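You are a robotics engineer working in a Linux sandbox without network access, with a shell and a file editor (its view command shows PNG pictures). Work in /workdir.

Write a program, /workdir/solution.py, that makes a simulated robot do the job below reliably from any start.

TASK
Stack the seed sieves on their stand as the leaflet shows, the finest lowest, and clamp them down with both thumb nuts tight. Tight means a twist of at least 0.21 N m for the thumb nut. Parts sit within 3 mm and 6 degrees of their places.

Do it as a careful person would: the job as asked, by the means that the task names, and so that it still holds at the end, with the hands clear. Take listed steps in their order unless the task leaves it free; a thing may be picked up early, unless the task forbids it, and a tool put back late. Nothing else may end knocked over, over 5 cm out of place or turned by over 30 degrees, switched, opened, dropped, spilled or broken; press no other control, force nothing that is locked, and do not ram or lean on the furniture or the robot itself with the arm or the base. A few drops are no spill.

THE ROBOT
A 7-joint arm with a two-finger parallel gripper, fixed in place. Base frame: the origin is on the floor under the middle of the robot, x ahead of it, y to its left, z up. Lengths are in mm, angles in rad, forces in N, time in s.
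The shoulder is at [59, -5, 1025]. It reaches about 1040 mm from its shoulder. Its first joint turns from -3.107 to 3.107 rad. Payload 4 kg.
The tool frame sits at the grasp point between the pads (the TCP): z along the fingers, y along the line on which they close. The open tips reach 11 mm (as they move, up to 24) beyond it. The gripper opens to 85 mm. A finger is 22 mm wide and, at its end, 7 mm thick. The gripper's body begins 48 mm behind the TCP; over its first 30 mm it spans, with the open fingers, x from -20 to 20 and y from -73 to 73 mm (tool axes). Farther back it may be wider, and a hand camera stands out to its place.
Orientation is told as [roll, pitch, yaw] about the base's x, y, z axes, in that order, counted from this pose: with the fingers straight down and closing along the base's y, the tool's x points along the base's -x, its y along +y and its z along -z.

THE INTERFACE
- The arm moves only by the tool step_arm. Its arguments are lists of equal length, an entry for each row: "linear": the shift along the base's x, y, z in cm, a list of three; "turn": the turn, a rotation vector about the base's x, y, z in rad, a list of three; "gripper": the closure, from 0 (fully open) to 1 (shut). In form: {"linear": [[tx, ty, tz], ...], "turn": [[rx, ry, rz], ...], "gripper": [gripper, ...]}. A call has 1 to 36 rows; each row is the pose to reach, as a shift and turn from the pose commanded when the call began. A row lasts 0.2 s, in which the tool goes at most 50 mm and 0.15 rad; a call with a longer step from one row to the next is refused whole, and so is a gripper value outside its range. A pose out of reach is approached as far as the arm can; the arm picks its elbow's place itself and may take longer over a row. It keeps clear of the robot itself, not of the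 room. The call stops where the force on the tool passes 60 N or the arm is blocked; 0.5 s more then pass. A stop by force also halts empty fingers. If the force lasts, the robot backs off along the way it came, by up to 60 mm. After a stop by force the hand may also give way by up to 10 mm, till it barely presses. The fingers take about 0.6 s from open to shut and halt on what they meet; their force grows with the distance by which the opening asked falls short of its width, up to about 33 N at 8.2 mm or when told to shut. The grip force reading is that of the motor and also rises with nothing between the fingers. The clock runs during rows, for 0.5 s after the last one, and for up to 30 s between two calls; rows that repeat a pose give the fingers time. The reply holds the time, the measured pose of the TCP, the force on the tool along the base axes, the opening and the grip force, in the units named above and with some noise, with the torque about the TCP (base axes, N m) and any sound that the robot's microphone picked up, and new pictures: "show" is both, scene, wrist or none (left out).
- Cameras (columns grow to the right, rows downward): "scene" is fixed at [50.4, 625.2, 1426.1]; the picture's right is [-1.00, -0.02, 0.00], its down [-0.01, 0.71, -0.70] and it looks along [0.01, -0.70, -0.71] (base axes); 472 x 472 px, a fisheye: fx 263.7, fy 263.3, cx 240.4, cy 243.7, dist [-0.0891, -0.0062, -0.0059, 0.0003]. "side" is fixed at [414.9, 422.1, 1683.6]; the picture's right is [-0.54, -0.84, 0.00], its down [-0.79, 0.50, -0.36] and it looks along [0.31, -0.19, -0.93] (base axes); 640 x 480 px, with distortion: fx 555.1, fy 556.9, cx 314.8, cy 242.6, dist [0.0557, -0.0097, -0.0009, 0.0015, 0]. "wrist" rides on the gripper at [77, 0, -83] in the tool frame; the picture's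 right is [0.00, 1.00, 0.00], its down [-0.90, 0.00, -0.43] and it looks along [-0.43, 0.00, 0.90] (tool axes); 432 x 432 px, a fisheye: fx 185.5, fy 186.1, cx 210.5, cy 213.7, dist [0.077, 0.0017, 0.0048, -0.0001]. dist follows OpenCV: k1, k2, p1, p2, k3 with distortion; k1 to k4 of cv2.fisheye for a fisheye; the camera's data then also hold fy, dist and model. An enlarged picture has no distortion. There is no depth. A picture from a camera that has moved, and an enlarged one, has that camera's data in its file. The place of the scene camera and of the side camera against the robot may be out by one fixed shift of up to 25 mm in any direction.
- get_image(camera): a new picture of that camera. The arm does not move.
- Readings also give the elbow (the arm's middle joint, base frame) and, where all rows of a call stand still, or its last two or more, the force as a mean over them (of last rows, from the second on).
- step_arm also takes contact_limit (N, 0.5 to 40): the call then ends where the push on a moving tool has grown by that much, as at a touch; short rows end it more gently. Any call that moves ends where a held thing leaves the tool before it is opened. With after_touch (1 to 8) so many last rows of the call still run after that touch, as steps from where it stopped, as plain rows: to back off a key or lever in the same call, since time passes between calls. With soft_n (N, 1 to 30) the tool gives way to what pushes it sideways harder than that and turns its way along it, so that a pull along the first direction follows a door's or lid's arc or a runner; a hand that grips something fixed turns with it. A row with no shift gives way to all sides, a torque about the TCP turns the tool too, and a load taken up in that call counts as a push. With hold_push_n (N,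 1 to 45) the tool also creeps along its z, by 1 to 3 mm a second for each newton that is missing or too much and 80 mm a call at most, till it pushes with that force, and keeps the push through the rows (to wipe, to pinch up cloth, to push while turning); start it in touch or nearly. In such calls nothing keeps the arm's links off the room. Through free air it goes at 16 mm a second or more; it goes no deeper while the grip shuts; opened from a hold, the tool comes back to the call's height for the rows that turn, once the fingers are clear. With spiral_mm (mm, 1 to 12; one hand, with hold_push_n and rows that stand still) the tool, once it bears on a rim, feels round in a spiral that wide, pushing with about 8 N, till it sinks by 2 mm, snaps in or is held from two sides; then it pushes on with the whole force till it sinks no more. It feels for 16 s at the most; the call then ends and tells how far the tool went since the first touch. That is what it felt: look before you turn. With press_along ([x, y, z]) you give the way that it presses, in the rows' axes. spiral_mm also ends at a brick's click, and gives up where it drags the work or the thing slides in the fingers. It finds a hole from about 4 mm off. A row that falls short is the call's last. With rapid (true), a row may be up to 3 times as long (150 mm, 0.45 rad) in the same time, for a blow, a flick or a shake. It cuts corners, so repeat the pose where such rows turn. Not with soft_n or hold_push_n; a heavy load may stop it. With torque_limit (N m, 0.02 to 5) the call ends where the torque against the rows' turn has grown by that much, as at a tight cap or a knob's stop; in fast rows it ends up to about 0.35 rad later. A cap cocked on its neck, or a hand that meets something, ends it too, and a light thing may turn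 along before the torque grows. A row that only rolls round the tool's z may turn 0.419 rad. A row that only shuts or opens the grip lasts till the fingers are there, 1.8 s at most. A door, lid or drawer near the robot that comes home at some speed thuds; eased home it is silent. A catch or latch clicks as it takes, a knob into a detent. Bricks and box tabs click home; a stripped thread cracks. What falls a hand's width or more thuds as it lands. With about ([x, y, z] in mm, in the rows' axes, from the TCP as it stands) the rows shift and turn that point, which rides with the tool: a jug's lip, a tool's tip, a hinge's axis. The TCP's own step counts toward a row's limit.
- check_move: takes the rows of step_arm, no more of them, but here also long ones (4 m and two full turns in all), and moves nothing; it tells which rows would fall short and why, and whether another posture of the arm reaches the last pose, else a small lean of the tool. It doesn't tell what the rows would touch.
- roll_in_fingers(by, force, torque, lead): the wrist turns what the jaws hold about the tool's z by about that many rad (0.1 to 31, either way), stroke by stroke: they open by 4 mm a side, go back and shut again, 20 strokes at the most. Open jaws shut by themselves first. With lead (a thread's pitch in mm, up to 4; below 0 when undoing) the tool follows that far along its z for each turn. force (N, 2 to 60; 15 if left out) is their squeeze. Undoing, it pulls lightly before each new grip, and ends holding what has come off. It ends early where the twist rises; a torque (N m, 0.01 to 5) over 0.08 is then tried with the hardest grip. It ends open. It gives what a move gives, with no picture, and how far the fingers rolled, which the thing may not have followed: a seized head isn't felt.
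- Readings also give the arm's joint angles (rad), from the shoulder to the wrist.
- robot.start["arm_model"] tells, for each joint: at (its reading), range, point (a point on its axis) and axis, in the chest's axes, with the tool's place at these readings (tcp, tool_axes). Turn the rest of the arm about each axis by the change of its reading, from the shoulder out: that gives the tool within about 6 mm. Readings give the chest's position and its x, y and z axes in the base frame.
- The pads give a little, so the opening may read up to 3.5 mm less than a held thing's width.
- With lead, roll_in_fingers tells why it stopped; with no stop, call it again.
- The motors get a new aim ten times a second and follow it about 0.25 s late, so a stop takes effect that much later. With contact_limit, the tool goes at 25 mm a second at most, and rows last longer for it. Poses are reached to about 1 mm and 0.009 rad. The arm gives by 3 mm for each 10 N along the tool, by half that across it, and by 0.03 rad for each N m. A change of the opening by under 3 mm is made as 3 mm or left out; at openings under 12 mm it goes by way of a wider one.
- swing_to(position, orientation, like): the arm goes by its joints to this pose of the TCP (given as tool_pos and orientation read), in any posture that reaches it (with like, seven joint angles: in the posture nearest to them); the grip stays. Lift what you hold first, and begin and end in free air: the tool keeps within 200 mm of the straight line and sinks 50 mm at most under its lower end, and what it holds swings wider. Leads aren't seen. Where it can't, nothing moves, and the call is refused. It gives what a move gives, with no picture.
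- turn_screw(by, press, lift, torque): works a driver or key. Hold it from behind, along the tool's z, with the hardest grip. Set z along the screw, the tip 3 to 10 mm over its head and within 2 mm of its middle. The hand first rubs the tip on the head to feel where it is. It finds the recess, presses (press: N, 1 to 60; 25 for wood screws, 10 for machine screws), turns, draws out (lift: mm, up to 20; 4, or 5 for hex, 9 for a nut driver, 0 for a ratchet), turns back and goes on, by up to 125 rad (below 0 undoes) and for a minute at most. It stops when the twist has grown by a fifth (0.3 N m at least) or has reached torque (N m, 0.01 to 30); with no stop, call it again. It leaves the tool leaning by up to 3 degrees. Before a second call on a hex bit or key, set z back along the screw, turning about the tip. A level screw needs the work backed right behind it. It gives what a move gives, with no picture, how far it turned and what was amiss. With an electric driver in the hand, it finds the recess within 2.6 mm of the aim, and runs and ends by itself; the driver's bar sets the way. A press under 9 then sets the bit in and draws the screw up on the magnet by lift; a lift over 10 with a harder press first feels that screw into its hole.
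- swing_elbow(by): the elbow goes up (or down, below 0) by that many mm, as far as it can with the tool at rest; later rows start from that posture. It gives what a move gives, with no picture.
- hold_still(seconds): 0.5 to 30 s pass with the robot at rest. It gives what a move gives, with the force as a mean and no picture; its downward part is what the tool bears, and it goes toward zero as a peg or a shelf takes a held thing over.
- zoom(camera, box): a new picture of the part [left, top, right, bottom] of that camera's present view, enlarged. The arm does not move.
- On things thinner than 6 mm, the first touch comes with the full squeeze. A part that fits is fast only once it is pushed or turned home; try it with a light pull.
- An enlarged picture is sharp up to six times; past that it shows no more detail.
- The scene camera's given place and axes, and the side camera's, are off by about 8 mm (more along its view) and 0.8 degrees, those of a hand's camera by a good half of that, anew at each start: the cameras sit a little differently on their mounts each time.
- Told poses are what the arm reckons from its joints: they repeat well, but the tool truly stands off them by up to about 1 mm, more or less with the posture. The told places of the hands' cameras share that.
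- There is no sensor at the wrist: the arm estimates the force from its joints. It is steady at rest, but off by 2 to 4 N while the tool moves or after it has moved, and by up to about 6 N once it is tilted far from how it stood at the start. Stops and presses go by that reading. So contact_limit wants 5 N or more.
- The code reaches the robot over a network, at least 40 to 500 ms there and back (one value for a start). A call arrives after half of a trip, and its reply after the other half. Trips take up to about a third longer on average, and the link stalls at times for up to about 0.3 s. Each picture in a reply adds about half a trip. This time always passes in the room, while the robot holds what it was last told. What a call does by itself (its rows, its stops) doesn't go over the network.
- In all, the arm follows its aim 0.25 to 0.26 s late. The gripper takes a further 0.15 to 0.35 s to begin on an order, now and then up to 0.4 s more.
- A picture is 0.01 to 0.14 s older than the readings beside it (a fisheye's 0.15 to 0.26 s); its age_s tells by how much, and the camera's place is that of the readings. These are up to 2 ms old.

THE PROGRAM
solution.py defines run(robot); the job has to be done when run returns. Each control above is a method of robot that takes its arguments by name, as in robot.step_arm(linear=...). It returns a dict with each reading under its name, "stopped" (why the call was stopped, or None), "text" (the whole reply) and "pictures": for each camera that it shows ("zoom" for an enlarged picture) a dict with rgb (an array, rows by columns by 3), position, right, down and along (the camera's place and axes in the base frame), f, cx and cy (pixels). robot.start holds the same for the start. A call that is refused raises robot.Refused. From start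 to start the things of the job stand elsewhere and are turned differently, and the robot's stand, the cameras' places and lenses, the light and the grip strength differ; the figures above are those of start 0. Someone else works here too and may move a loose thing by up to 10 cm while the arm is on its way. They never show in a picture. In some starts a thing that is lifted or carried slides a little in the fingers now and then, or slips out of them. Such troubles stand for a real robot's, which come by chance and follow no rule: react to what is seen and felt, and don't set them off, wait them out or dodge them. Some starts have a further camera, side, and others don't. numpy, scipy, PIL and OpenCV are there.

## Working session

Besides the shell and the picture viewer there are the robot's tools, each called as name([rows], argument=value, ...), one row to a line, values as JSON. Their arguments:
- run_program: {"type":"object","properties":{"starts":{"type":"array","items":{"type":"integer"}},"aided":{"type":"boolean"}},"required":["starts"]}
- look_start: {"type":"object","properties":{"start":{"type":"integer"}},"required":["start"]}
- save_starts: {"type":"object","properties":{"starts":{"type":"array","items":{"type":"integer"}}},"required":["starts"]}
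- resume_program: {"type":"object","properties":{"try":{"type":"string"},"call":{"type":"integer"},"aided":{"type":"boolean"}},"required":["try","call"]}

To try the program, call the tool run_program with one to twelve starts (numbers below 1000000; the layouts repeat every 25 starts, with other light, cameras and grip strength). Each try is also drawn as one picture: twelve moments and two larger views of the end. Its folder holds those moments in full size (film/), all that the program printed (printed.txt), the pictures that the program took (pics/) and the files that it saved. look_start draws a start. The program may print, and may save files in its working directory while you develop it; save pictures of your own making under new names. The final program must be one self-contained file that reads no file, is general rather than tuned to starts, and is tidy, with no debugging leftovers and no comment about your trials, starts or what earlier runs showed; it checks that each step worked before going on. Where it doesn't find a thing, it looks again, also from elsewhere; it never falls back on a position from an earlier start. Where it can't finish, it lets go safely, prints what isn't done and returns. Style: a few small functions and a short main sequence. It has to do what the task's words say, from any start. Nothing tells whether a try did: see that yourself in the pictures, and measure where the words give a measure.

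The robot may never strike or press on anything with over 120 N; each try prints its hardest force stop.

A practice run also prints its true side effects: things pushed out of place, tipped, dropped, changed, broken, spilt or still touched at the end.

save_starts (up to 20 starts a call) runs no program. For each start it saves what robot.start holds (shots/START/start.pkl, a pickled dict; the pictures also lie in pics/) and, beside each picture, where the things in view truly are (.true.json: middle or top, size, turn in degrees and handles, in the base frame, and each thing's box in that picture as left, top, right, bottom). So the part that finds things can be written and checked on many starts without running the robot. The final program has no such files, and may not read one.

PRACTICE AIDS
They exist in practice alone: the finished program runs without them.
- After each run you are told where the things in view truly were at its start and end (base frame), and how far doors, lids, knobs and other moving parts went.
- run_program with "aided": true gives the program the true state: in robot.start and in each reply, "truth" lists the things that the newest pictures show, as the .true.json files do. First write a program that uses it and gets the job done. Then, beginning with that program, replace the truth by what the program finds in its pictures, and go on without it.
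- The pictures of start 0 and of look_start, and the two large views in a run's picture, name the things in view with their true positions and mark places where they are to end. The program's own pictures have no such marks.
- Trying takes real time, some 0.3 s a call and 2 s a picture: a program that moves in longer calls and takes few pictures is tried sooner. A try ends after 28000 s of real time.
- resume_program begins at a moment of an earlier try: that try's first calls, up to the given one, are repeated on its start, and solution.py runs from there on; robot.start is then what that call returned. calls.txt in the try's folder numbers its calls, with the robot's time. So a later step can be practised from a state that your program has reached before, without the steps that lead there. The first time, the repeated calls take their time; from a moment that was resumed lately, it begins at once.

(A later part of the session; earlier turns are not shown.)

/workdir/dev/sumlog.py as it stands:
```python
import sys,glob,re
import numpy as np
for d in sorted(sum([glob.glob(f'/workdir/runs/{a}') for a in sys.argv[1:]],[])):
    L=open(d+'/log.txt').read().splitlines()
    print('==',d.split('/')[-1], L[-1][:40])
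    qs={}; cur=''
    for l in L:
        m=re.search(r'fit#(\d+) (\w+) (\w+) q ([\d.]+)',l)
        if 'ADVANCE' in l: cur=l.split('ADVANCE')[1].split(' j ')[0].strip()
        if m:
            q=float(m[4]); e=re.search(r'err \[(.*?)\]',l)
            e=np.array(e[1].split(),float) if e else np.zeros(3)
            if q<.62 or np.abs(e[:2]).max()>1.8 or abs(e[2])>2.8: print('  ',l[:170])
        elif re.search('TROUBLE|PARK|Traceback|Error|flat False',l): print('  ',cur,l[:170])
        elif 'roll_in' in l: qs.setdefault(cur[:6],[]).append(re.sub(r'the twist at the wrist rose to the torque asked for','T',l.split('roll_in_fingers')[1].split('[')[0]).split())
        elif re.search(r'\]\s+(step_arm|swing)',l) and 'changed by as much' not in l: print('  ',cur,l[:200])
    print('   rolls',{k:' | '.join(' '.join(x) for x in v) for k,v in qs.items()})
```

```bash
cd /workdir; python dev/sumlog.py '024_*' | grep -v "cannot get at" | sed 's/moved \[[^]]*\]//' | cut -c1-190 | head -70; sed -n '/ADVANCE first/,$p' runs/024_start220/log.txt | grep -E "survey|thud|inspect NUT" | cut -c1-200 | head -8;  grep -E "survey|BAR" runs/024_start223/log.txt | cut -c1-250 | head -5
```

```text
== 024_start204 [419  1154] END cpu 419
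   [213   415]   fit#33 check_stand STAND q 0.59  tilt 0.4 
   [320   619]   fit#54 check_stand STAND q 0.60  tilt 0.1 
   [376   902]   fit#63 check_stand STAND q 0.50  tilt 0.3 
   [398   935]   fit#67 check_stand STAND q 0.61  tilt 0.2 
   rolls {'first ': '15.533 | 15.708 | T 6.632 | T 0.035', 'second': '15.533 | 12.741 | T 9.425 | 0.995'}
== 024_start205 [505  1251] END cpu 90
   [412   912]   fit#66 pick NUT q 0.17  tilt 7.1 err [-96.8  21.1   1.8] true tilt 0 thumb nut
   second thumb nut [412   912] !!! TROUBLE in pick it is not where it was
   rolls {'first ': '16.232 | 12.566 | T 8.762 | T 0.017', 'second': '15.708 | 12.566 | T 9.442 | T 0.035'}
== 024_start213 [434  1122] END cpu 261
   [286   508]   fit#44 inspect BAR q 0.54  tilt 4.6 err [ 0.7  1.4 -2.1] true tilt 18 clamp bar
   [335   597]   fit#54 check_stand STAND q 0.59  tilt 0.1 
   [357   624]   fit#58 check_stand STAND q 0.59  tilt 0.2 
   [380   849]   fit#60 inspect NUT q 0.60  tilt 6.4 err [-0.8  1.3  1.2] true tilt 0 thumb nut
   [414   906]   fit#67 check_stand STAND q 0.58  tilt 0.2 
   rolls {'first ': '16.057 | 12.566 | T 8.744 | T 0.017', 'second': '15.708 | 12.741 | T 8.744 | T 0.017'}
== 024_start214 [562  1435] END cpu 169
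   catch pan [ 70   119]     step_arm  thud  [645.4, 284.7, 991.6] F [-0.6, 0.8, 1.3] w 48.0
   [ 71   119]   fit#4 inspect_load PAN q 0.20  tilt 4.8 err [-16.3 -19.1 187.4] true tilt 88 catch pan
   catch pan [ 71   119] !!! TROUBLE in inspect_load it sits badly in the fingers
   catch pan [ 72   120]     step_arm stopped in row 1: the held thing left the tool; the commanded pose is    [645.4, 284.7, 990.8] F [0.4, 0.1, 0.7] w 0.0
   catch pan [108   177]   hold [-12.4   0.    4.8  -0.  -71.1  -0. ] flat False 58 tool [655.  310.7 790.7] 28.4 0s
   catch pan [117   201] PARK catch pan j [0.7 1.1 0.2 0.2 0.3 1.9 0.4]
   [164   308]   fit#15 inspect SIEVE q 0.90  tilt 0.3 err [-0.3  2.  -0.2] true tilt 0 blue sieve
   [178   340]   fit#19 inspect_load SIEVE q 0.92  tilt 0.5 err [-0.1  1.9  0.6] true tilt 0 blue sieve
   [213   416]   fit#26 inspect_load SIEVE q 0.88  tilt 0.2 err [-0.4  2.1  0.9] true tilt 0 green sieve
   [238   464]   fit#30 pick SIEVE q 0.09  tilt 8.7 err [-0.9 59.7  7.7] true tilt 0 yellow sieve
   yellow sieve [238   464] !!! TROUBLE in pick it is not where it was
   [290   555]   fit#36 inspect_load SIEVE q 0.94  tilt 0.5 err [-0.7  2.1  0.8] true tilt 0 yellow sieve
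   [293   561]   fit#37 inspect_load SIEVE q 0.92  tilt 0.1 err [-0.   1.9  1.1] true tilt 0 yellow sieve
   [302   576]   fit#38 inspect SIEVE q 0.95  tilt 0.4 err [-0.5  1.9  0.5] true tilt 0 yellow sieve
   [308   587]   fit#39 inspect SIEVE q 0.86  tilt 0.2 err [-1.2  2.   0.9] true tilt 0 red sieve
   [313   600]   fit#40 pick SIEVE q 0.98  tilt 0.4 err [-0.9  1.9  1.3] true tilt 0 red sieve
   [346   655]   fit#46 inspect LID q 0.74  tilt 1.2 err [-0.6  2.   0.7] true tilt 0 sieve lid
   [350   672]   fit#47 pick LID q 0.93  tilt 0.1 err [0.  1.9 1.6] true tilt 0 sieve lid
   clamp bar [378   722]   hold [ 0.  -2.2 18.9  8.   0.   0. ] flat False 24 tool [817.4  68.  781.3] 10.1 1s
   clamp bar [387   752] PARK clamp bar j [ 0.1  1.1  0.4  0.2 -0.5  1.7 -1.4]
   [399   786]   fit#55 inspect BAR q 0.83  tilt 0.3 err [-1.7  2.1 -0.1] true tilt 0 clamp bar
   [480   924]   fit#70 inspect NUT q 0.81  tilt 0.9 err [-0.9  2.1  0. ] true tilt 0 thumb nut
   [501  1143]   fit#72 inspect NUT q 0.92  tilt 0.4 err [-0.5  2.   0.6] true tilt 0 thumb nut
   [515  1176]   fit#75 inspect_load NUT q 0.79  tilt 0.2 err [-0.3  1.9  0.6] true tilt 0 thumb nut
   [527  1193]   fit#78 inspect_load NUT q 0.86  tilt 0.3 err [-0.2  2.1  0.5] true tilt 0 thumb nut
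   [536  1206]   fit#79 inspect NUT q 0.87  tilt 1.2 err [-0.3  2.2  0.1] true tilt 0 thumb nut
   [557  1425]   fit#81 inspect NUT q 0.87  tilt 0.5 err [-0.3  2.2  1. ] true tilt 0 thumb nut
   rolls {'first ': '15.533 | 15.708 | T 6.51 | T 0.017', 'second': '15.533 | 15.708 | T 6.301 | T 0.017'}
== 024_start215 [516  1307] END cpu 197
   clamp bar [277   486]   hold [ 0.  -5.2 17.8 19.5  0.   0. ] flat False 24 tool [ 288.4 -667.   778.4] 4.8 2s
   clamp bar [285   510] PARK clamp bar j [-1.2  1.1  0.2  0.2 -0.1  1.9 -1.3]
   clamp bar [307   571]     step_arm stopped in row 5: the held thing left the tool; the commanded pose is    [138.0, -685.1, 914.2] F [-0.6, -0.7, 0.8] w 0.0
   clamp bar [307   571] !!! TROUBLE in pick stopped in row 5: the held thing left the tool; the commanded pose is now the measured one
   second thumb nut [440   970]   hold [-18.    0.   13.7  -0.  -57.   -0. ] flat False 27.5 tool [ 450.9 -536.1  777.1] 10.3 5s
   second thumb nut [447   995] PARK second thumb nut j [-0.9  0.8  0.   0.9  0.   1.3  0.1]
   [473  1055]   fit#70 check_stand STAND q 0.55  tilt 0.1 
   rolls {'first ': '16.057 | 15.708 | T 5.603 | T 0.017', 'second': '15.708 | 15.882 | T 6.126 | T 0.017'}
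== 024_start216 [448  1162] END cpu 173
   [316   571]   fit#54 inspect_load BAR q 0.92  tilt 4.7 err [ 2.   0.7 -1.2] true tilt 2 clamp bar
   rolls {'first ': '15.882 | 15.708 | T 5.603 | T 0.035', 'second': '15.708 | 15.708 | T 6.283 | 0.995'}
== 024_start218 [417  1133] END cpu 105
   [378   881]   fit#63 check_stand STAND q 0.59  tilt 0.2 
   [400   914]   fit#67 check_stand STAND q 0.57  tilt 0.3 
   rolls {'first ': '15.708 | 15.533 | T 6.51 | T 0.035', 'second': '15.708 | 15.708 | T 6.301 | T 0.035'}
== 024_start219 [416  1168] END cpu 74
   [321   634]   fit#54 check_stand STAND q 0.52  tilt 0.2 
   rolls {'first ': '15.533 | 15.708 | T 6.301 | T 0.017', 'second': '15.708 | 12.566 | T 8.762 | T 0.017'}
== 024_start220 [761  1362] END cpu 337
   first thumb nut [326   567]     step_arm stopped in row 5: the held thing left the tool; the commanded pose is    [689.3, 249.9, 943.1] F [-0.5, 1.3, 0.2] w 0.0
   first thumb nut [326   567] !!! TROUBLE in pick stopped in row 5: the held thing left the tool; the commanded pose is now the measured one
   [565  1082]   fit#71 inspect NUT q 0.61  tilt 3.9 err [-0.4 -0.7 -0.5] true tilt 176 thumb nut
   [641  1188]   fit#75 inspect NUT q 0.61  tilt 3.2 err [-0.2 -0.7  0.7] true tilt 176 thumb nut
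[318   546]   fit#51 inspect NUT q 0.85 moved [-0.1  0.6  0.  -1.6  0.7  0.2] tilt 2.8 err [-0.2 -0.6  0.8] true tilt 0 thumb nut
[359   583] survey 39s [('first', [587.0, -166.0, 758.0]), ('secon', [709.0, 341.0, 748.0])]
[365   623]   fit#54 inspect NUT q 0.72 moved [ 0.2 -0.5 -1.2 -0.7 -1.7 -0. ] tilt 0.8 err [-0.   0.   0.2] true tilt 0 thumb nut
[391   675]   fit#60 inspect NUT q 0.82 moved [ 0.7  0.4  0.  -0.3  0.3  0. ] tilt 0.1 err [ 0.6 -0.1  0.1] true tilt 0 thumb nut
[409   892]   fit#62 inspect NUT q 0.88 moved [ 0.2  1.  -0.3  0.1 -0.2  0.1] tilt 0.2 err [-0.   0.2  0.2] true tilt 0 thumb nut
[415   903]   fit#63 inspect NUT q 0.80 moved [ 0.9 -0.9 -0.3  0.9 -0.3  0. ] tilt 3.6 err [-0.2 -1.  -0.3] true tilt 176 thumb nut
[446   919] survey 16s [('secon', [709.0, 341.0, 748.0])]
[452   945]   fit#65 inspect NUT q 0.64 moved [-0.1 -1.2  0.9  1.2 -0.6  0. ] tilt 2.9 err [-0.  -0.3 -1.5] true tilt 176 thumb nut
[ 57    56] survey 120s [('catch', [526.0, 239.0, 765.0]), ('blue ', [647.0, -32.0, 765.0]), ('green', [544.0, 415.0, 763.0]), ('yello', [553.0, 56.0, 764.0]), ('red s', [683.0, 335.0, 764.0]), ('lid', [676.0, 65.0, 762.0]), ('clamp', [585.0, 188.0, 
[277   478]   fit#44 inspect BAR q 0.65 moved [  0.9 -11.3   0.   12.   -3.1  -0.8] tilt 69.5 err [-42.6  -5.1 -42.5] true tilt 0 catch pan
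[308   517] survey 125s [('clamp', [588.0, 188.0, 747.0]), ('first', [485.0, 338.0, 757.0]), ('secon', [535.0, -11.0, 758.0])]
[314   557]   fit#46 inspect BAR q 0.54 moved [  -5.4   -5.1    0.4 -135.1   -1.9    3.5] tilt 0.5 err [-37.4   2.1 -36.3] true tilt 0 catch pan
[345   601] survey 17s [('clamp', [593.0, 191.0, 730.0]), ('first', [486.0, 338.0, 758.0]), ('secon', [535.0, -11.0, 758.0])]
```

```bash
cd /workdir && ls && wc -l src/*.py && cat src/a_base.py src/b_*.py
```

```text
__pycache__
build.sh
dev
flip.sh
only.sh
pics
runs
shots
solution.py
src
src_old
src_v1
src_v2
start0
tab.py
   76 src/a_base.py
  150 src/b_shapes.py
  202 src/c_see.py
   80 src/d_find.py
  127 src/e_arm.py
   66 src/f_parts.py
  193 src/g_job.py
  273 src/h_work.py
 1167 total
"""Stack the seed sieves on their stand and clamp them down with both thumb nuts.

Everything is found with the hand camera, by fitting the edges of known shapes to its pictures.
Poses are 4x4 matrices in the base frame. Lengths are in mm, angles in rad.
"""
from collections import namedtuple
from contextlib import suppress
from itertools import product

import cv2
import numpy as np
from numpy.linalg import inv, norm
from scipy import ndimage
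from scipy.optimize import differential_evolution, least_squares
from scipy.spatial.transform import Rotation


class Trouble(Exception):
    """A step did not work."""


# ---------------------------------------------------------------- poses

def frame(shift=(0, 0, 0), turn=(0, 0, 0)):
    """The pose with this shift and rotation vector; rows of them give a stack of poses."""
    pose = np.zeros(np.broadcast_shapes(np.shape(shift), np.shape(turn))[:-1] + (4, 4))
    pose[..., :3, :3] = Rotation.from_rotvec(turn).as_matrix()
    pose[..., :3, 3], pose[..., 3, 3] = shift, 1
    return pose


def apply(pose, points):
    return np.asarray(points) @ pose[:3, :3].T + pose[:3, 3]


def raised(pose, height):
    return frame((0, 0, height)) @ pose


def wrap(angle):
    return (angle + np.pi) % (2 * np.pi) - np.pi


def distance(a, b):
    return norm(a[:3, 3] - b[:3, 3])


def alike(a, b):
    return distance(a, b) < 12 and norm(a[:3, :3] - b[:3, :3]) < .4


def tilt(pose):
    """How far the pose's z axis is from the vertical."""
    return np.arccos(min(1, abs(pose[2, 2])))


def heading(pose):
    """The direction of the pose's x axis, seen from above."""
    return np.arctan2(pose[1, 0], pose[0, 0])


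def level(pose):
    """The pose made upright, with its x axis over where it was."""
    return frame(pose[:3, 3], (0, 0, heading(pose)))


def tool_frame(position, yaw, lean=(0, 0, 0)):
    """Fingers down, the camera's side towards `yaw`, then leant by a level rotation vector."""
    return frame(position, lean) @ frame(turn=(0, 0, yaw)) @ frame(turn=(np.pi, 0, 0))


def yaw_and_lean(tool):
    lean = np.array([tool[1, 2], -tool[0, 2], 0]) / np.sinc(tilt(tool) / np.pi)
    return heading(frame(turn=-lean) @ tool), lean


# ---------------------------------------------------------------- shapes

class Box:
    """A solid between limits along x, y and z."""

    def __init__(self, *limits):
        self.low, self.high = np.sort(np.array(limits, float)).T

    def excess(self, points):
        """How far the points lie beyond each pair of limits; below 0 between them."""
        return np.maximum(self.low - points, points - self.high)

    def contains(self, points):
        return (self.excess(points) < -.1).all(-1)

    def gap(self, points):
        """The distance to the nearest of the points; below 0 if one lies inside."""
        excess = self.excess(points)
        return (norm(np.maximum(excess, 0), axis=-1) + np.minimum(excess.max(-1), 0)).min()

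    def grid(self, steps):
        """Points on the solid's faces."""
        axes = [np.linspace(a, b, int((b - a) / s) + 2) for a, b, s in zip(self.low, self.high, steps)]
        points = np.stack(np.meshgrid(*axes), -1).reshape(-1, 3)
        return points[((points == self.low) | (points == self.high)).any(1)]

    def surface(self, step):
        return self.grid([step] * 3)

    def outline(self, eye):
        return np.zeros((0, 2, 3))


class Tube(Box):
    """A solid between two radii and two heights, round an upright axis at x."""

    def __init__(self, radii, heights, x=0):
        super().__init__(radii, (-3.2, 3.2), heights)
        self.axis = np.array([x, 0., 0])

    def excess(self, points):
        x, y, z = np.moveaxis(points - self.axis, -1, 0)
        radius = np.hypot(x, y)
        return np.stack([np.maximum(self.low[0] - radius if self.low[0] else -np.inf, radius - self.high[0]),
                         np.maximum(self.low[2] - z, z - self.high[2])], -1)

    def surface(self, step):
        radius, angle, z = self.grid([step, step / self.high[0], step]).T
        return np.c_[radius * np.cos(angle), radius * np.sin(angle), z] + self.axis

    def outline(self, eye):
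        """The two straight flanks that it shows to an eye."""
        x, y, _ = eye - self.axis
        radius, length = self.high[0], self.high[2] - self.low[2]
        if np.hypot(x, y) < radius + 10 or length < 10:
            return super().outline(eye)
        angles = np.arctan2(y, x) + np.arccos(radius / np.hypot(x, y)) * np.array([-1, 1])
        feet = np.c_[radius * np.cos(angles), radius * np.sin(angles), [self.low[2]] * 2] + self.axis
        return np.concatenate([line(foot, foot + [0, 0, length], 8) for foot in feet])


def line(start, end, count):
    """An edge, as pairs of a point on it and a point a little further along."""
    share = (np.arange(count)[:, None, None] + [[.5], [.51]]) / count
    return np.add(start, share * np.subtract(end, start))


def circle(radius, z, count, x=0):
    angle = line([0], [2 * np.pi], count)[..., 0]
    return np.stack([x + radius * np.cos(angle), radius * np.sin(angle), z + 0 * angle], -1)


def rectangle(x, y, z, along, across):
    corners = [(x, y, z), (-x, y, z), (-x, -y, z), (x, -y, z)]
    return np.concatenate([line(corners[i - 1], corners[i], along if i % 2 else across) for i in range(4)])


def tilts(*angles, ways=8):
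    """Upright, and tipped by each of these angles in all directions."""
    ways = np.arange(ways) * 2 * np.pi / ways
    return [frame()] + [frame(turn=(a * np.cos(w), a * np.sin(w), 0)) for a in angles for w in ways]


def yaws(count):
    return [frame(turn=(0, 0, np.pi * i / count)) for i in range(count)]


class Shape:
    """A thing's solids, the edges that show, the ways it may lie, the doubt of a first find, and where its colour shows."""

    def __init__(self, solids, edges=(), lies=(), doubt=(3, 3, 3, .15, .15, .001), skin=()):
        self.solids, self.lies, self.doubt = solids, lies, np.array(doubt)
        self.edges, self.skin = (np.concatenate([np.zeros((0, 2, 3)), *lines]) for lines in (edges, skin))
        self.points = np.concatenate([solid.surface(3) for solid in solids])
        self.size = norm(self.points, axis=1).max()
        self.flip = frame((0, 0, solids[0].low[2] + solids[0].high[2]), (np.pi, 0, 0))  # turns its first solid over in place

    def bottom(self, pose):
        return apply(pose, self.points)[:, 2].min()

    def resting(self, pose, ground):
        """The pose, raised or lowered until the thing rests at this height."""
        return raised(pose, ground - self.bottom(pose))


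OVERTURNED = [frame(turn=(np.pi, 0, 0))] + tilts(np.pi / 2, ways=12)[1:]
RIM = [circle(29, 15, 48), circle(26.85, 15, 48)]
WALL = [circle(28, 15, 24), circle(25.5, 9, 24), circle(25.5, 2, 24)]
PAN = Shape([Tube((25.9, 29), (-14, 15)), Tube((0, 28), (-15, -11))],
            RIM + [circle(25.9, -11, 24), circle(27.5, -15, 48)], tilts(.3), skin=WALL)
SIEVE = Shape([Tube((25.9, 29), (-9, 15)), Tube((0, 25.5), (-15, -7))],
              RIM + [circle(29, -9, 32), circle(23.7, -15, 48)], tilts(.3), skin=WALL + [circle(27.5, -9, 24)])
LID = Shape([Tube((0, 28.9), (-6, -2.1)), Tube((0, 25.5), (-12, -6)), Tube((0, 12.9), (-2.1, 11))],
            [circle(12, 12, 36), circle(12.9, -.8, 24), circle(28.9, -2.1, 40)], tilts(.3))
NUT = Shape([Tube((4.3, 13.7), (-4, 8)), Tube((5.4, 11), (-8, -4))],
            [circle(13.75, 8, 36), circle(4.3, 8, 28), circle(13.7, -4, 28), circle(11, -8, 28), circle(5.4, -8, 28)],
            tilts(.5, .9, ways=12), (3, 3, 3, .25, .25, .001), [circle(13.7, z, 24) for z in (0, 4)])
BAR = Shape([Box((-72, 72), (-11.7, 11.7), (-6, 6))],
            [rectangle(72, 11.7, z, 20, 6) for z in (-6, 6)] + [circle(5.1, z, 16, x) for x in (-56, 56) for z in (-6, 6)]
            + [line((x, y, -6), (x, y, 6), 4) for x in (-72, 72) for y in (-11.7, 11.7)],
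            [yaw @ frame(turn=(roll, pitch, 0)) for yaw in yaws(45)
             for roll, pitch in ((0, 0), (0, .28), (0, -.28), (.5, 0), (-.5, 0), (np.pi / 2, 0))],
            (5, 3, 4, .25, .12, .04))
STUDS = (-56, 56)
STAND = Shape([Box((-74.5, 74.5), (-49.5, 49.5), (0, 16)), Tube((31.7, 36), (16, 22.5))]
              + [Tube(radii, heights, x) for x in STUDS for radii, heights in (((0, 7), (16, 161)), ((0, 4), (161, 184)))],
              [rectangle(74.5, 49.5, 16, 14, 10), circle(31.7, 22.5, 32), circle(29.7, 16, 32)]
              + [circle(radius, z, 24, x) for x in STUDS for radius, z in ((7, 161), (3.03, 185))],
              yaws(45), (3, 3, 2, .001, .001, .04))
BOARD = Shape([Box((-270, 270), (-155, 155), (-8, 0))] + [Box((x - 4, x + 4), (75, 125), (0, 10)) for x in (-35, 35)],
              [rectangle(270, 155, 0, 50, 30)], doubt=(10, 10, 15, .001, .001, .02))
AROUND_BOARD = Shape([Box((-330, 330), (-230, 240), (-9, -8)), Box((-400, -285), (60, 300), (-8, 60))]
                     + [Box((-300, 300), (222 + .27 * z, 223 + .27 * z), (z, z + 20)) for z in range(0, 240, 20)])


def fingertip(opening):
    """How far the fingertips reach beyond the tool's centre point."""
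    return np.sqrt(57 ** 2 - (opening / 2 - 6) ** 2) - 33


def hand_solids(opening):
    """The hand in the tool frame; the last solid is the camera."""
    pad, tip, link = opening / 2, fingertip(opening), 62 + .15 * opening
    fingers = [Box((-x, x), (side * pad, side * (pad + y)), (tip - back, tip - front)) for side in (-1, 1)
               for x, y, back, front in ((11, 7, 37, 0), (11, 11, 42, 6), (20, 32, 64, 42))]
    return fingers + [Box((-20, 20), (-link, link), (-100, -45)), Tube((0, 37.5), (-170, -100)), Tube((0, 47), (-310, -170)),
                      Box((-55, -32), (-18, 18), (-117, -80)), Box((35, 77), (-45, 45), (-163, -140)),
                      Box((35, 98), (-15, 15), (-123, -80))]
```

```bash
cd /workdir && cat src/c_*.py src/d_*.py
```

```text
# ---------------------------------------------------------------- seeing

COLOURS = {'grey': (.34, .33, .32), 'blue': (.19, .31, .5), 'green': (.23, .48, .28), 'yellow': (.5, .37, .13), 'red': (.62, .21, .17)}


def camera_frame(picture):
    axes = np.c_[picture['right'], picture['down'], picture['along']]
    return frame(picture['position'], Rotation.from_matrix(axes).as_rotvec())


def sample(image, pixels):
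    """The image's values at rows of pixel positions; 0 outside it."""
    return cv2.remap(image, np.ascontiguousarray(pixels, np.float32), None, cv2.INTER_LINEAR)


def edge_field(image, faint=60):
    """Each pixel's edge as a vector of twice its normal's angle, with a length that levels off at 1."""
    x, y = (cv2.Sobel(np.log(image + 25), -1, *order, scale=16) for order in ((1, 0), (0, 1)))
    field = np.dstack([(x * x - y * y).sum(-1), (2 * x * y).sum(-1)])
    return field / (np.hypot(field[..., :1], field[..., 1:]) + faint)


class View:
    """An enlarged picture of the hand camera, and where the tool was when it was taken."""

    def __init__(self, picture, arm, carried):
        self.arm, self.tool = arm, camera_frame(picture) @ inv(arm.told_mount)
        self.blockers = [(hand_solids(arm.width)[:-1], self.tool)] + [(shape.solids, self.tool @ held) for shape, held in carried]
        self.focal, self.centre = picture['f'], np.array([picture['cx'], picture['cy']])
        self.image = cv2.GaussianBlur(picture['rgb'].astype(np.float32), (0, 0), .7)
        self.field = edge_field(self.image)

    @property
    def camera(self):
        return self.tool @ self.arm.mount

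    def project(self, points):
        seen = apply(inv(self.camera), points)
        return seen[..., :2] / np.maximum(seen[..., 2:], 1) * self.focal + self.centre

    def frames(self, pixels):
        return ((pixels > 3) & (pixels < np.array(self.image.shape[1::-1]) - 4)).all(-1)

    def free(self):
        """A mask of the pixels that the hand does not cover."""
        size = np.array(self.image.shape[1::-1])
        pixels = (np.mgrid[:24, :24].T.reshape(-1, 2) + .5) * size / 24
        ends = apply(self.camera, np.c_[(pixels - self.centre) / self.focal, np.ones(len(pixels))] * 200)
        clear = in_sight(ends, self.camera[:3, 3], self.blockers)
        return cv2.resize(clear.reshape(24, 24).astype(np.uint8), size, interpolation=cv2.INTER_NEAREST)

    def trace(self, edges):
        """Where edges lie in the picture, and their normals there."""
        pixels = self.project(edges)
        normals = (pixels[..., 1, ::-1] - pixels[..., 0, ::-1]) * [1, -1]
        return pixels[..., 0, :], normals / (norm(normals, axis=-1, keepdims=True) + 1e-12)

    def scale(self, point):
        """Pixels per mm at a point."""
        return self.focal / max(1, apply(inv(self.camera), point)[2])

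    def sees(self, points, things):
        """Which points lie in the picture and are hidden neither by the hand nor by these things."""
        seen = self.frames(self.project(points))
        blockers = self.blockers + [(shape.solids, pose) for shape, pose in things]
        seen[seen] = in_sight(points[seen], self.camera[:3, 3], blockers)
        return seen

    def visible(self, shape, pose, others):
        """The edges of the shape that show."""
        eye = apply(inv(pose), self.camera[:3, 3])
        edges = np.concatenate([shape.edges] + [solid.outline(eye) for solid in shape.solids])
        return edges[self.sees(apply(pose, edges[:, 0]), [(shape, pose), *others])]

    def match(self, edges, reach):
        """For each edge point the nearest strong edge within `reach` pixels, its normal, and whether there is one."""
        pixels, normals = self.trace(edges)
        offsets = np.arange(-reach - 1, reach + 1.1, .5)
        across = pixels[:, None] + offsets[:, None] * normals[:, None]
        colours = sample(self.image, across)
        slope = norm(colours[:, 2:] - colours[:, :-2], axis=-1)
        aligned = agreement(sample(self.field, across[:, 2:-2]), normals[:, None])
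        before, peak, after = slope[:, :-2], slope[:, 1:-1], slope[:, 2:]
        worth = (peak >= before) & (peak > after) & (aligned > .25) & self.frames(across[:, 2:-2])
        worth = worth * np.sqrt(peak) * np.exp(-(offsets[2:-2] / reach) ** 2)
        best = np.arange(len(edges)), worth.argmax(1)
        fraction = (after - before)[best] / (2 * peak - before - after + 1e-6)[best] / 4
        return pixels + (offsets[2:-2][best[1]] + fraction.clip(-.25, .25))[:, None] * normals, normals, worth[best] > 0


def agreement(field, normals):
    x, y = normals[..., 0], normals[..., 1]
    return field[..., 0] * (x * x - y * y) + field[..., 1] * 2 * x * y


def in_sight(points, eye, blockers):
    """Which points the eye sees past these solids."""
    rays = eye - points
    steps = np.r_[np.geomspace(.6, 20, 12), np.arange(24, 420, 5)][:, None] / norm(rays, axis=1)[:, None, None]
    path = points[:, None] + np.minimum(steps, 1) * rays[:, None]
    clear = np.ones(len(points), bool)
    for solids, pose in blockers:
        local = apply(inv(pose), path)
        for solid in solids:
            clear &= ~solid.contains(local).any(1)
    return clear


def shown(shape, pose, views, others):
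    pairs = [(view, view.visible(shape, pose, others)) for view in views]
    return [(view, edges) for view, edges in pairs if len(edges) > 5]


def search(shape, pose, views, spread, others):
    """Random search, coarse to fine, for the pose near this one whose edges lie best on those in the views."""
    pairs, random = shown(shape, pose, views, others), np.random.default_rng(0)
    mean, scatter = np.zeros(6), np.diag(spread ** 2)
    widest = max(spread[:3].max(), spread[3:].max() * shape.size / 2)
    for blur in np.geomspace(widest / 2.5, .3, 9):
        steps = random.multivariate_normal(mean, scatter, 250)
        poses = pose @ frame(steps[:, :3], steps[:, 3:])
        scores = np.zeros(len(steps))
        for view, edges in pairs:
            sigma = np.clip(blur * view.scale(pose[:3, 3]), .5, 25)
            field = cv2.GaussianBlur(view.field, (0, 0), sigma) * np.hypot(sigma, 1.5)
            moved = edges.reshape(-1, 3) @ poses[:, :3, :3].transpose(0, 2, 1) + poses[:, None, :3, 3]
            pixels, normals = view.trace(moved.reshape(len(steps), -1, 2, 3))
            scores += agreement(sample(field, pixels), normals).sum(1)
        best = steps[np.argsort(-scores)[:25]]
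        mean, scatter = best.mean(0), np.cov(best.T) + scatter * .1
    return pose @ frame(mean[:3], mean[3:])


def extent(normals):
    """An amount of edge that counts only as far as it runs in more than one direction."""
    return np.sqrt(abs(np.linalg.det(normals.T @ normals)))


def polish(shape, pose, views, spread, others):
    """Fit the pose to the nearest edges; also gives the share of the visible edges that were found."""
    pairs, step = shown(shape, pose, views, others), np.zeros(6)
    if not pairs:
        return pose, 0

    def offsets(step):
        at = pose @ frame(step[:3], step[3:])
        return [((view.project(apply(at, edges[:, 0])) - pixels) * normals).sum(1) * found
                for (view, edges), (pixels, normals, found) in zip(pairs, matches)]

    def misses(step):
        return np.concatenate(offsets(step) + [step / spread])

    for reach in (4, 3, 2.5, 2):
        matches = [view.match(apply(pose @ frame(step[:3], step[3:]), edges), reach) for view, edges in pairs]
        step = least_squares(misses, step, x_scale=spread, loss='soft_l1', f_scale=.5, max_nfev=8).x
    hits = [normals[found & (np.abs(miss) < 1.2)] for (_, normals, found), miss in zip(matches, offsets(step))]
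    return pose @ frame(step[:3], step[3:]), sum(map(extent, hits)) / (sum(extent(normals) for _, normals, _ in matches) + 1e-9)


def locate(shape, guess, views, spread, others=()):
    """The shape's pose near a guess and how well it fits (0 to 1); spread is the guess's doubt in its own axes."""
    spread = np.array(spread, float)
    return polish(shape, search(shape, guess, views, spread, others), views, spread, others)


def best_fit(shape, guesses, views, spread, others, good):
    """Locate the shape from one guess after another, until a fit is good; gives the best."""
    fits = []
    for guess in guesses:
        fits.append(locate(shape, guess, views, spread, others))
        if fits[-1][1] > good:
            break
    return max(fits, key=lambda fit: fit[1])


def recognise(shape, guess, views, others, good, upset):
    """Locate a loose part, which may be tilted otherwise than guessed, or even upside down if it was upset."""
    guesses = [guess] + [level(guess) @ lie for lie in tilts(.5, .9)]
    if upset:
        guesses += [shape.resting(level(guess) @ lie, shape.bottom(guess)) for lie in [frame()] + OVERTURNED]
    pose, fit = best_fit(shape, guesses, views, shape.doubt, others, good)
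    if shape is BAR and abs(pose[2, 1]) < .3:  # so small a roll is hard to see, and the bar cannot rest in it
        return locate(shape, level(pose), views, (2, 2, 4, 1e-4, .06, .02), others)
    if upset and shape in (PAN, SIEVE, NUT):
        favour = -.1 if shape is NUT else .07  # for the top; the edges of a nut's underside are faint
        flipped = locate(shape, pose @ shape.flip, views, shape.doubt, others)
        return max((pose, fit), flipped, key=lambda found: found[1] * (1 + favour * found[0][2, 2]))
    return pose, fit


def colour(shape, pose, views, others):
    """The name of a thing's colour; None for a shape whose colour tells nothing."""
    if not len(shape.skin):
        return None
    points = apply(pose, shape.skin[:, 0])
    seen = np.concatenate([sample(view.image, view.project(points)[None])[0][view.sees(points, [(shape, pose), *others])]
                           for view in views])
    seen = seen[seen.min(1) < 235] + 1
    shares = np.median(seen / seen.sum(1, keepdims=True), axis=0) if len(seen) else COLOURS['grey']
    return min(COLOURS, key=lambda name: norm(np.subtract(shares, COLOURS[name])))


# ---------------------------------------------------------------- searching

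VOLUME = np.array([(-330., -230, -9), (330, 240, 48)])  # the space searched, in the board's frame
CELL = np.array([1.5, 1.5, 3])
GROUNDS = (-8, 0, 10)  # heights of the mat, the board and its strips


def fisheye_pixels(lens, points):
    """Where points in the camera's frame lie in its whole picture."""
    off = np.hypot(points[..., :1], points[..., 1:2]) + 1e-9
    angle = np.arctan2(off, points[..., 2:])
    bent = angle * np.polyval([*lens['dist'][::-1], 1], angle ** 2)
    return points[..., :2] / off * bent * [lens['f'], lens['fy']] + [lens['cx'], lens['cy']]


def match_board(picture):
    """The board in a whole picture, as wood with green mat around it; its y points away from the robot."""
    red, green, _ = cv2.GaussianBlur(picture['rgb'].astype(np.float32), (0, 0), 1).transpose(2, 0, 1)
    greenness = np.clip(10 * (green - red) / (green + red + 30), -.5, 1)
    camera = camera_frame(picture)
    bands = np.concatenate([rectangle(270 + x, 155 + y, 0, 14, 6)[:, 0] for x, y in ((6, 8), (8, 28), (-8, -8), (-30, -30))])

    def poses(u, v, depth, yaw):
        return frame(camera[:3, 3] + np.c_[u * depth, v * depth, -depth], np.c_[0 * yaw, 0 * yaw, yaw])

    def misfit(values):
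        seen = inv(camera) @ poses(*values)
        found = sample(greenness, fisheye_pixels(picture, bands @ seen[:, :3, :3].transpose(0, 2, 1) + seen[:, None, :3, 3]))
        outside, inside = np.split(found, 2, axis=1)
        return np.maximum(inside, 0).mean(1) - outside.mean(1) + .3 * inside.mean(1)

    best = differential_evolution(misfit, [(-1, 1), (-1, 1), (300, 750), (-1, 3.2)], strategy='rand1bin', popsize=100, maxiter=200,
                                  seed=0, polish=False, vectorized=True, updating='deferred')
    board = poses(*best.x)[0]
    return board @ frame(turn=(0, 0, np.pi * (board[:2, 1] @ board[:2, 3] < 0))), -best.fun


def edge_volume(views, board):
    """The edges that the views agree on, in level slices over the board."""
    shape = np.round((VOLUME[1] - VOLUME[0]) / CELL).astype(int) + 1
    total, count = np.zeros((*shape[::-1], 2), np.float32), np.zeros(shape[::-1], np.float32)
    for (view, free), layer in product([(view, view.free()) for view in views], range(shape[2])):
        lens = np.c_[np.eye(3, 2) * view.focal, [*view.centre, 1]]
        plane = (inv(view.camera) @ board @ frame(VOLUME[0] + [0, 0, layer * CELL[2]]))[:3, [0, 1, 3]]
        warp = dict(M=lens @ plane * [*CELL[:2], 1], dsize=shape[:2].tolist(), flags=cv2.INTER_LINEAR | cv2.WARP_INVERSE_MAP)
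        seen = cv2.erode(cv2.warpPerspective(free, **warp), None)
        left, top, width, height = cv2.boundingRect(seen)
        if width:
            part = np.s_[top:top + height, left:left + width]
            total[layer][part] += edge_field(cv2.warpPerspective(view.image, **warp)[part], 150) * seen[part][..., None]
            count[layer] += seen
    return ndimage.gaussian_filter(total / np.maximum(count, 1)[..., None], (0, .7, .7, 0))


def candidates(shape, lies, volume, board, count):
    """The poses on or beside the board in which the shape's edges match the volume best."""
    pad = 60
    volume = np.pad(volume, ((0, 0), (pad, pad), (pad, pad), (0, 0))).transpose(3, 0, 1, 2).copy()
    rows, columns = np.array(volume.shape[2:]) - 2 * pad
    best, which, poses = np.zeros((rows, columns), np.float32), np.zeros((rows, columns), int), []
    for lie in lies:
        edges = apply(lie, shape.edges)
        edges = edges[in_sight(edges[:, 0], np.array([0, 0, 1e4]), [(shape.solids, lie)])][::2]
        angles = 2 * np.arctan2(*(edges[:, 1] - edges[:, 0]).T[1::-1])
        for ground in GROUNDS:
            height = ground - shape.bottom(lie)
            cells = np.round((edges[:, 0] + [0, 0, height - VOLUME[0, 2]]) / CELL).astype(int) + [pad, pad, 0]
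            score = np.zeros_like(best)
            for (x, y, z), angle in zip(cells, angles):
                if z < volume.shape[1]:
                    window = volume[:, z, y:y + rows, x:x + columns]
                    score -= window[0] * np.float32(np.cos(angle) / len(cells)) + window[1] * np.float32(np.sin(angle) / len(cells))
            which[score > best] = len(poses)
            best = np.maximum(best, score)
            poses.append(raised(lie, height))
    peaks = np.argwhere((best == ndimage.maximum_filter(best, 15)) & (best > 0))
    peaks = sorted(map(tuple, peaks), key=lambda peak: -best[peak])[:count]
    return [board @ frame([*(VOLUME[0, :2] + CELL[:2] * peak[::-1]), 0]) @ poses[which[peak]] for peak in peaks]
```

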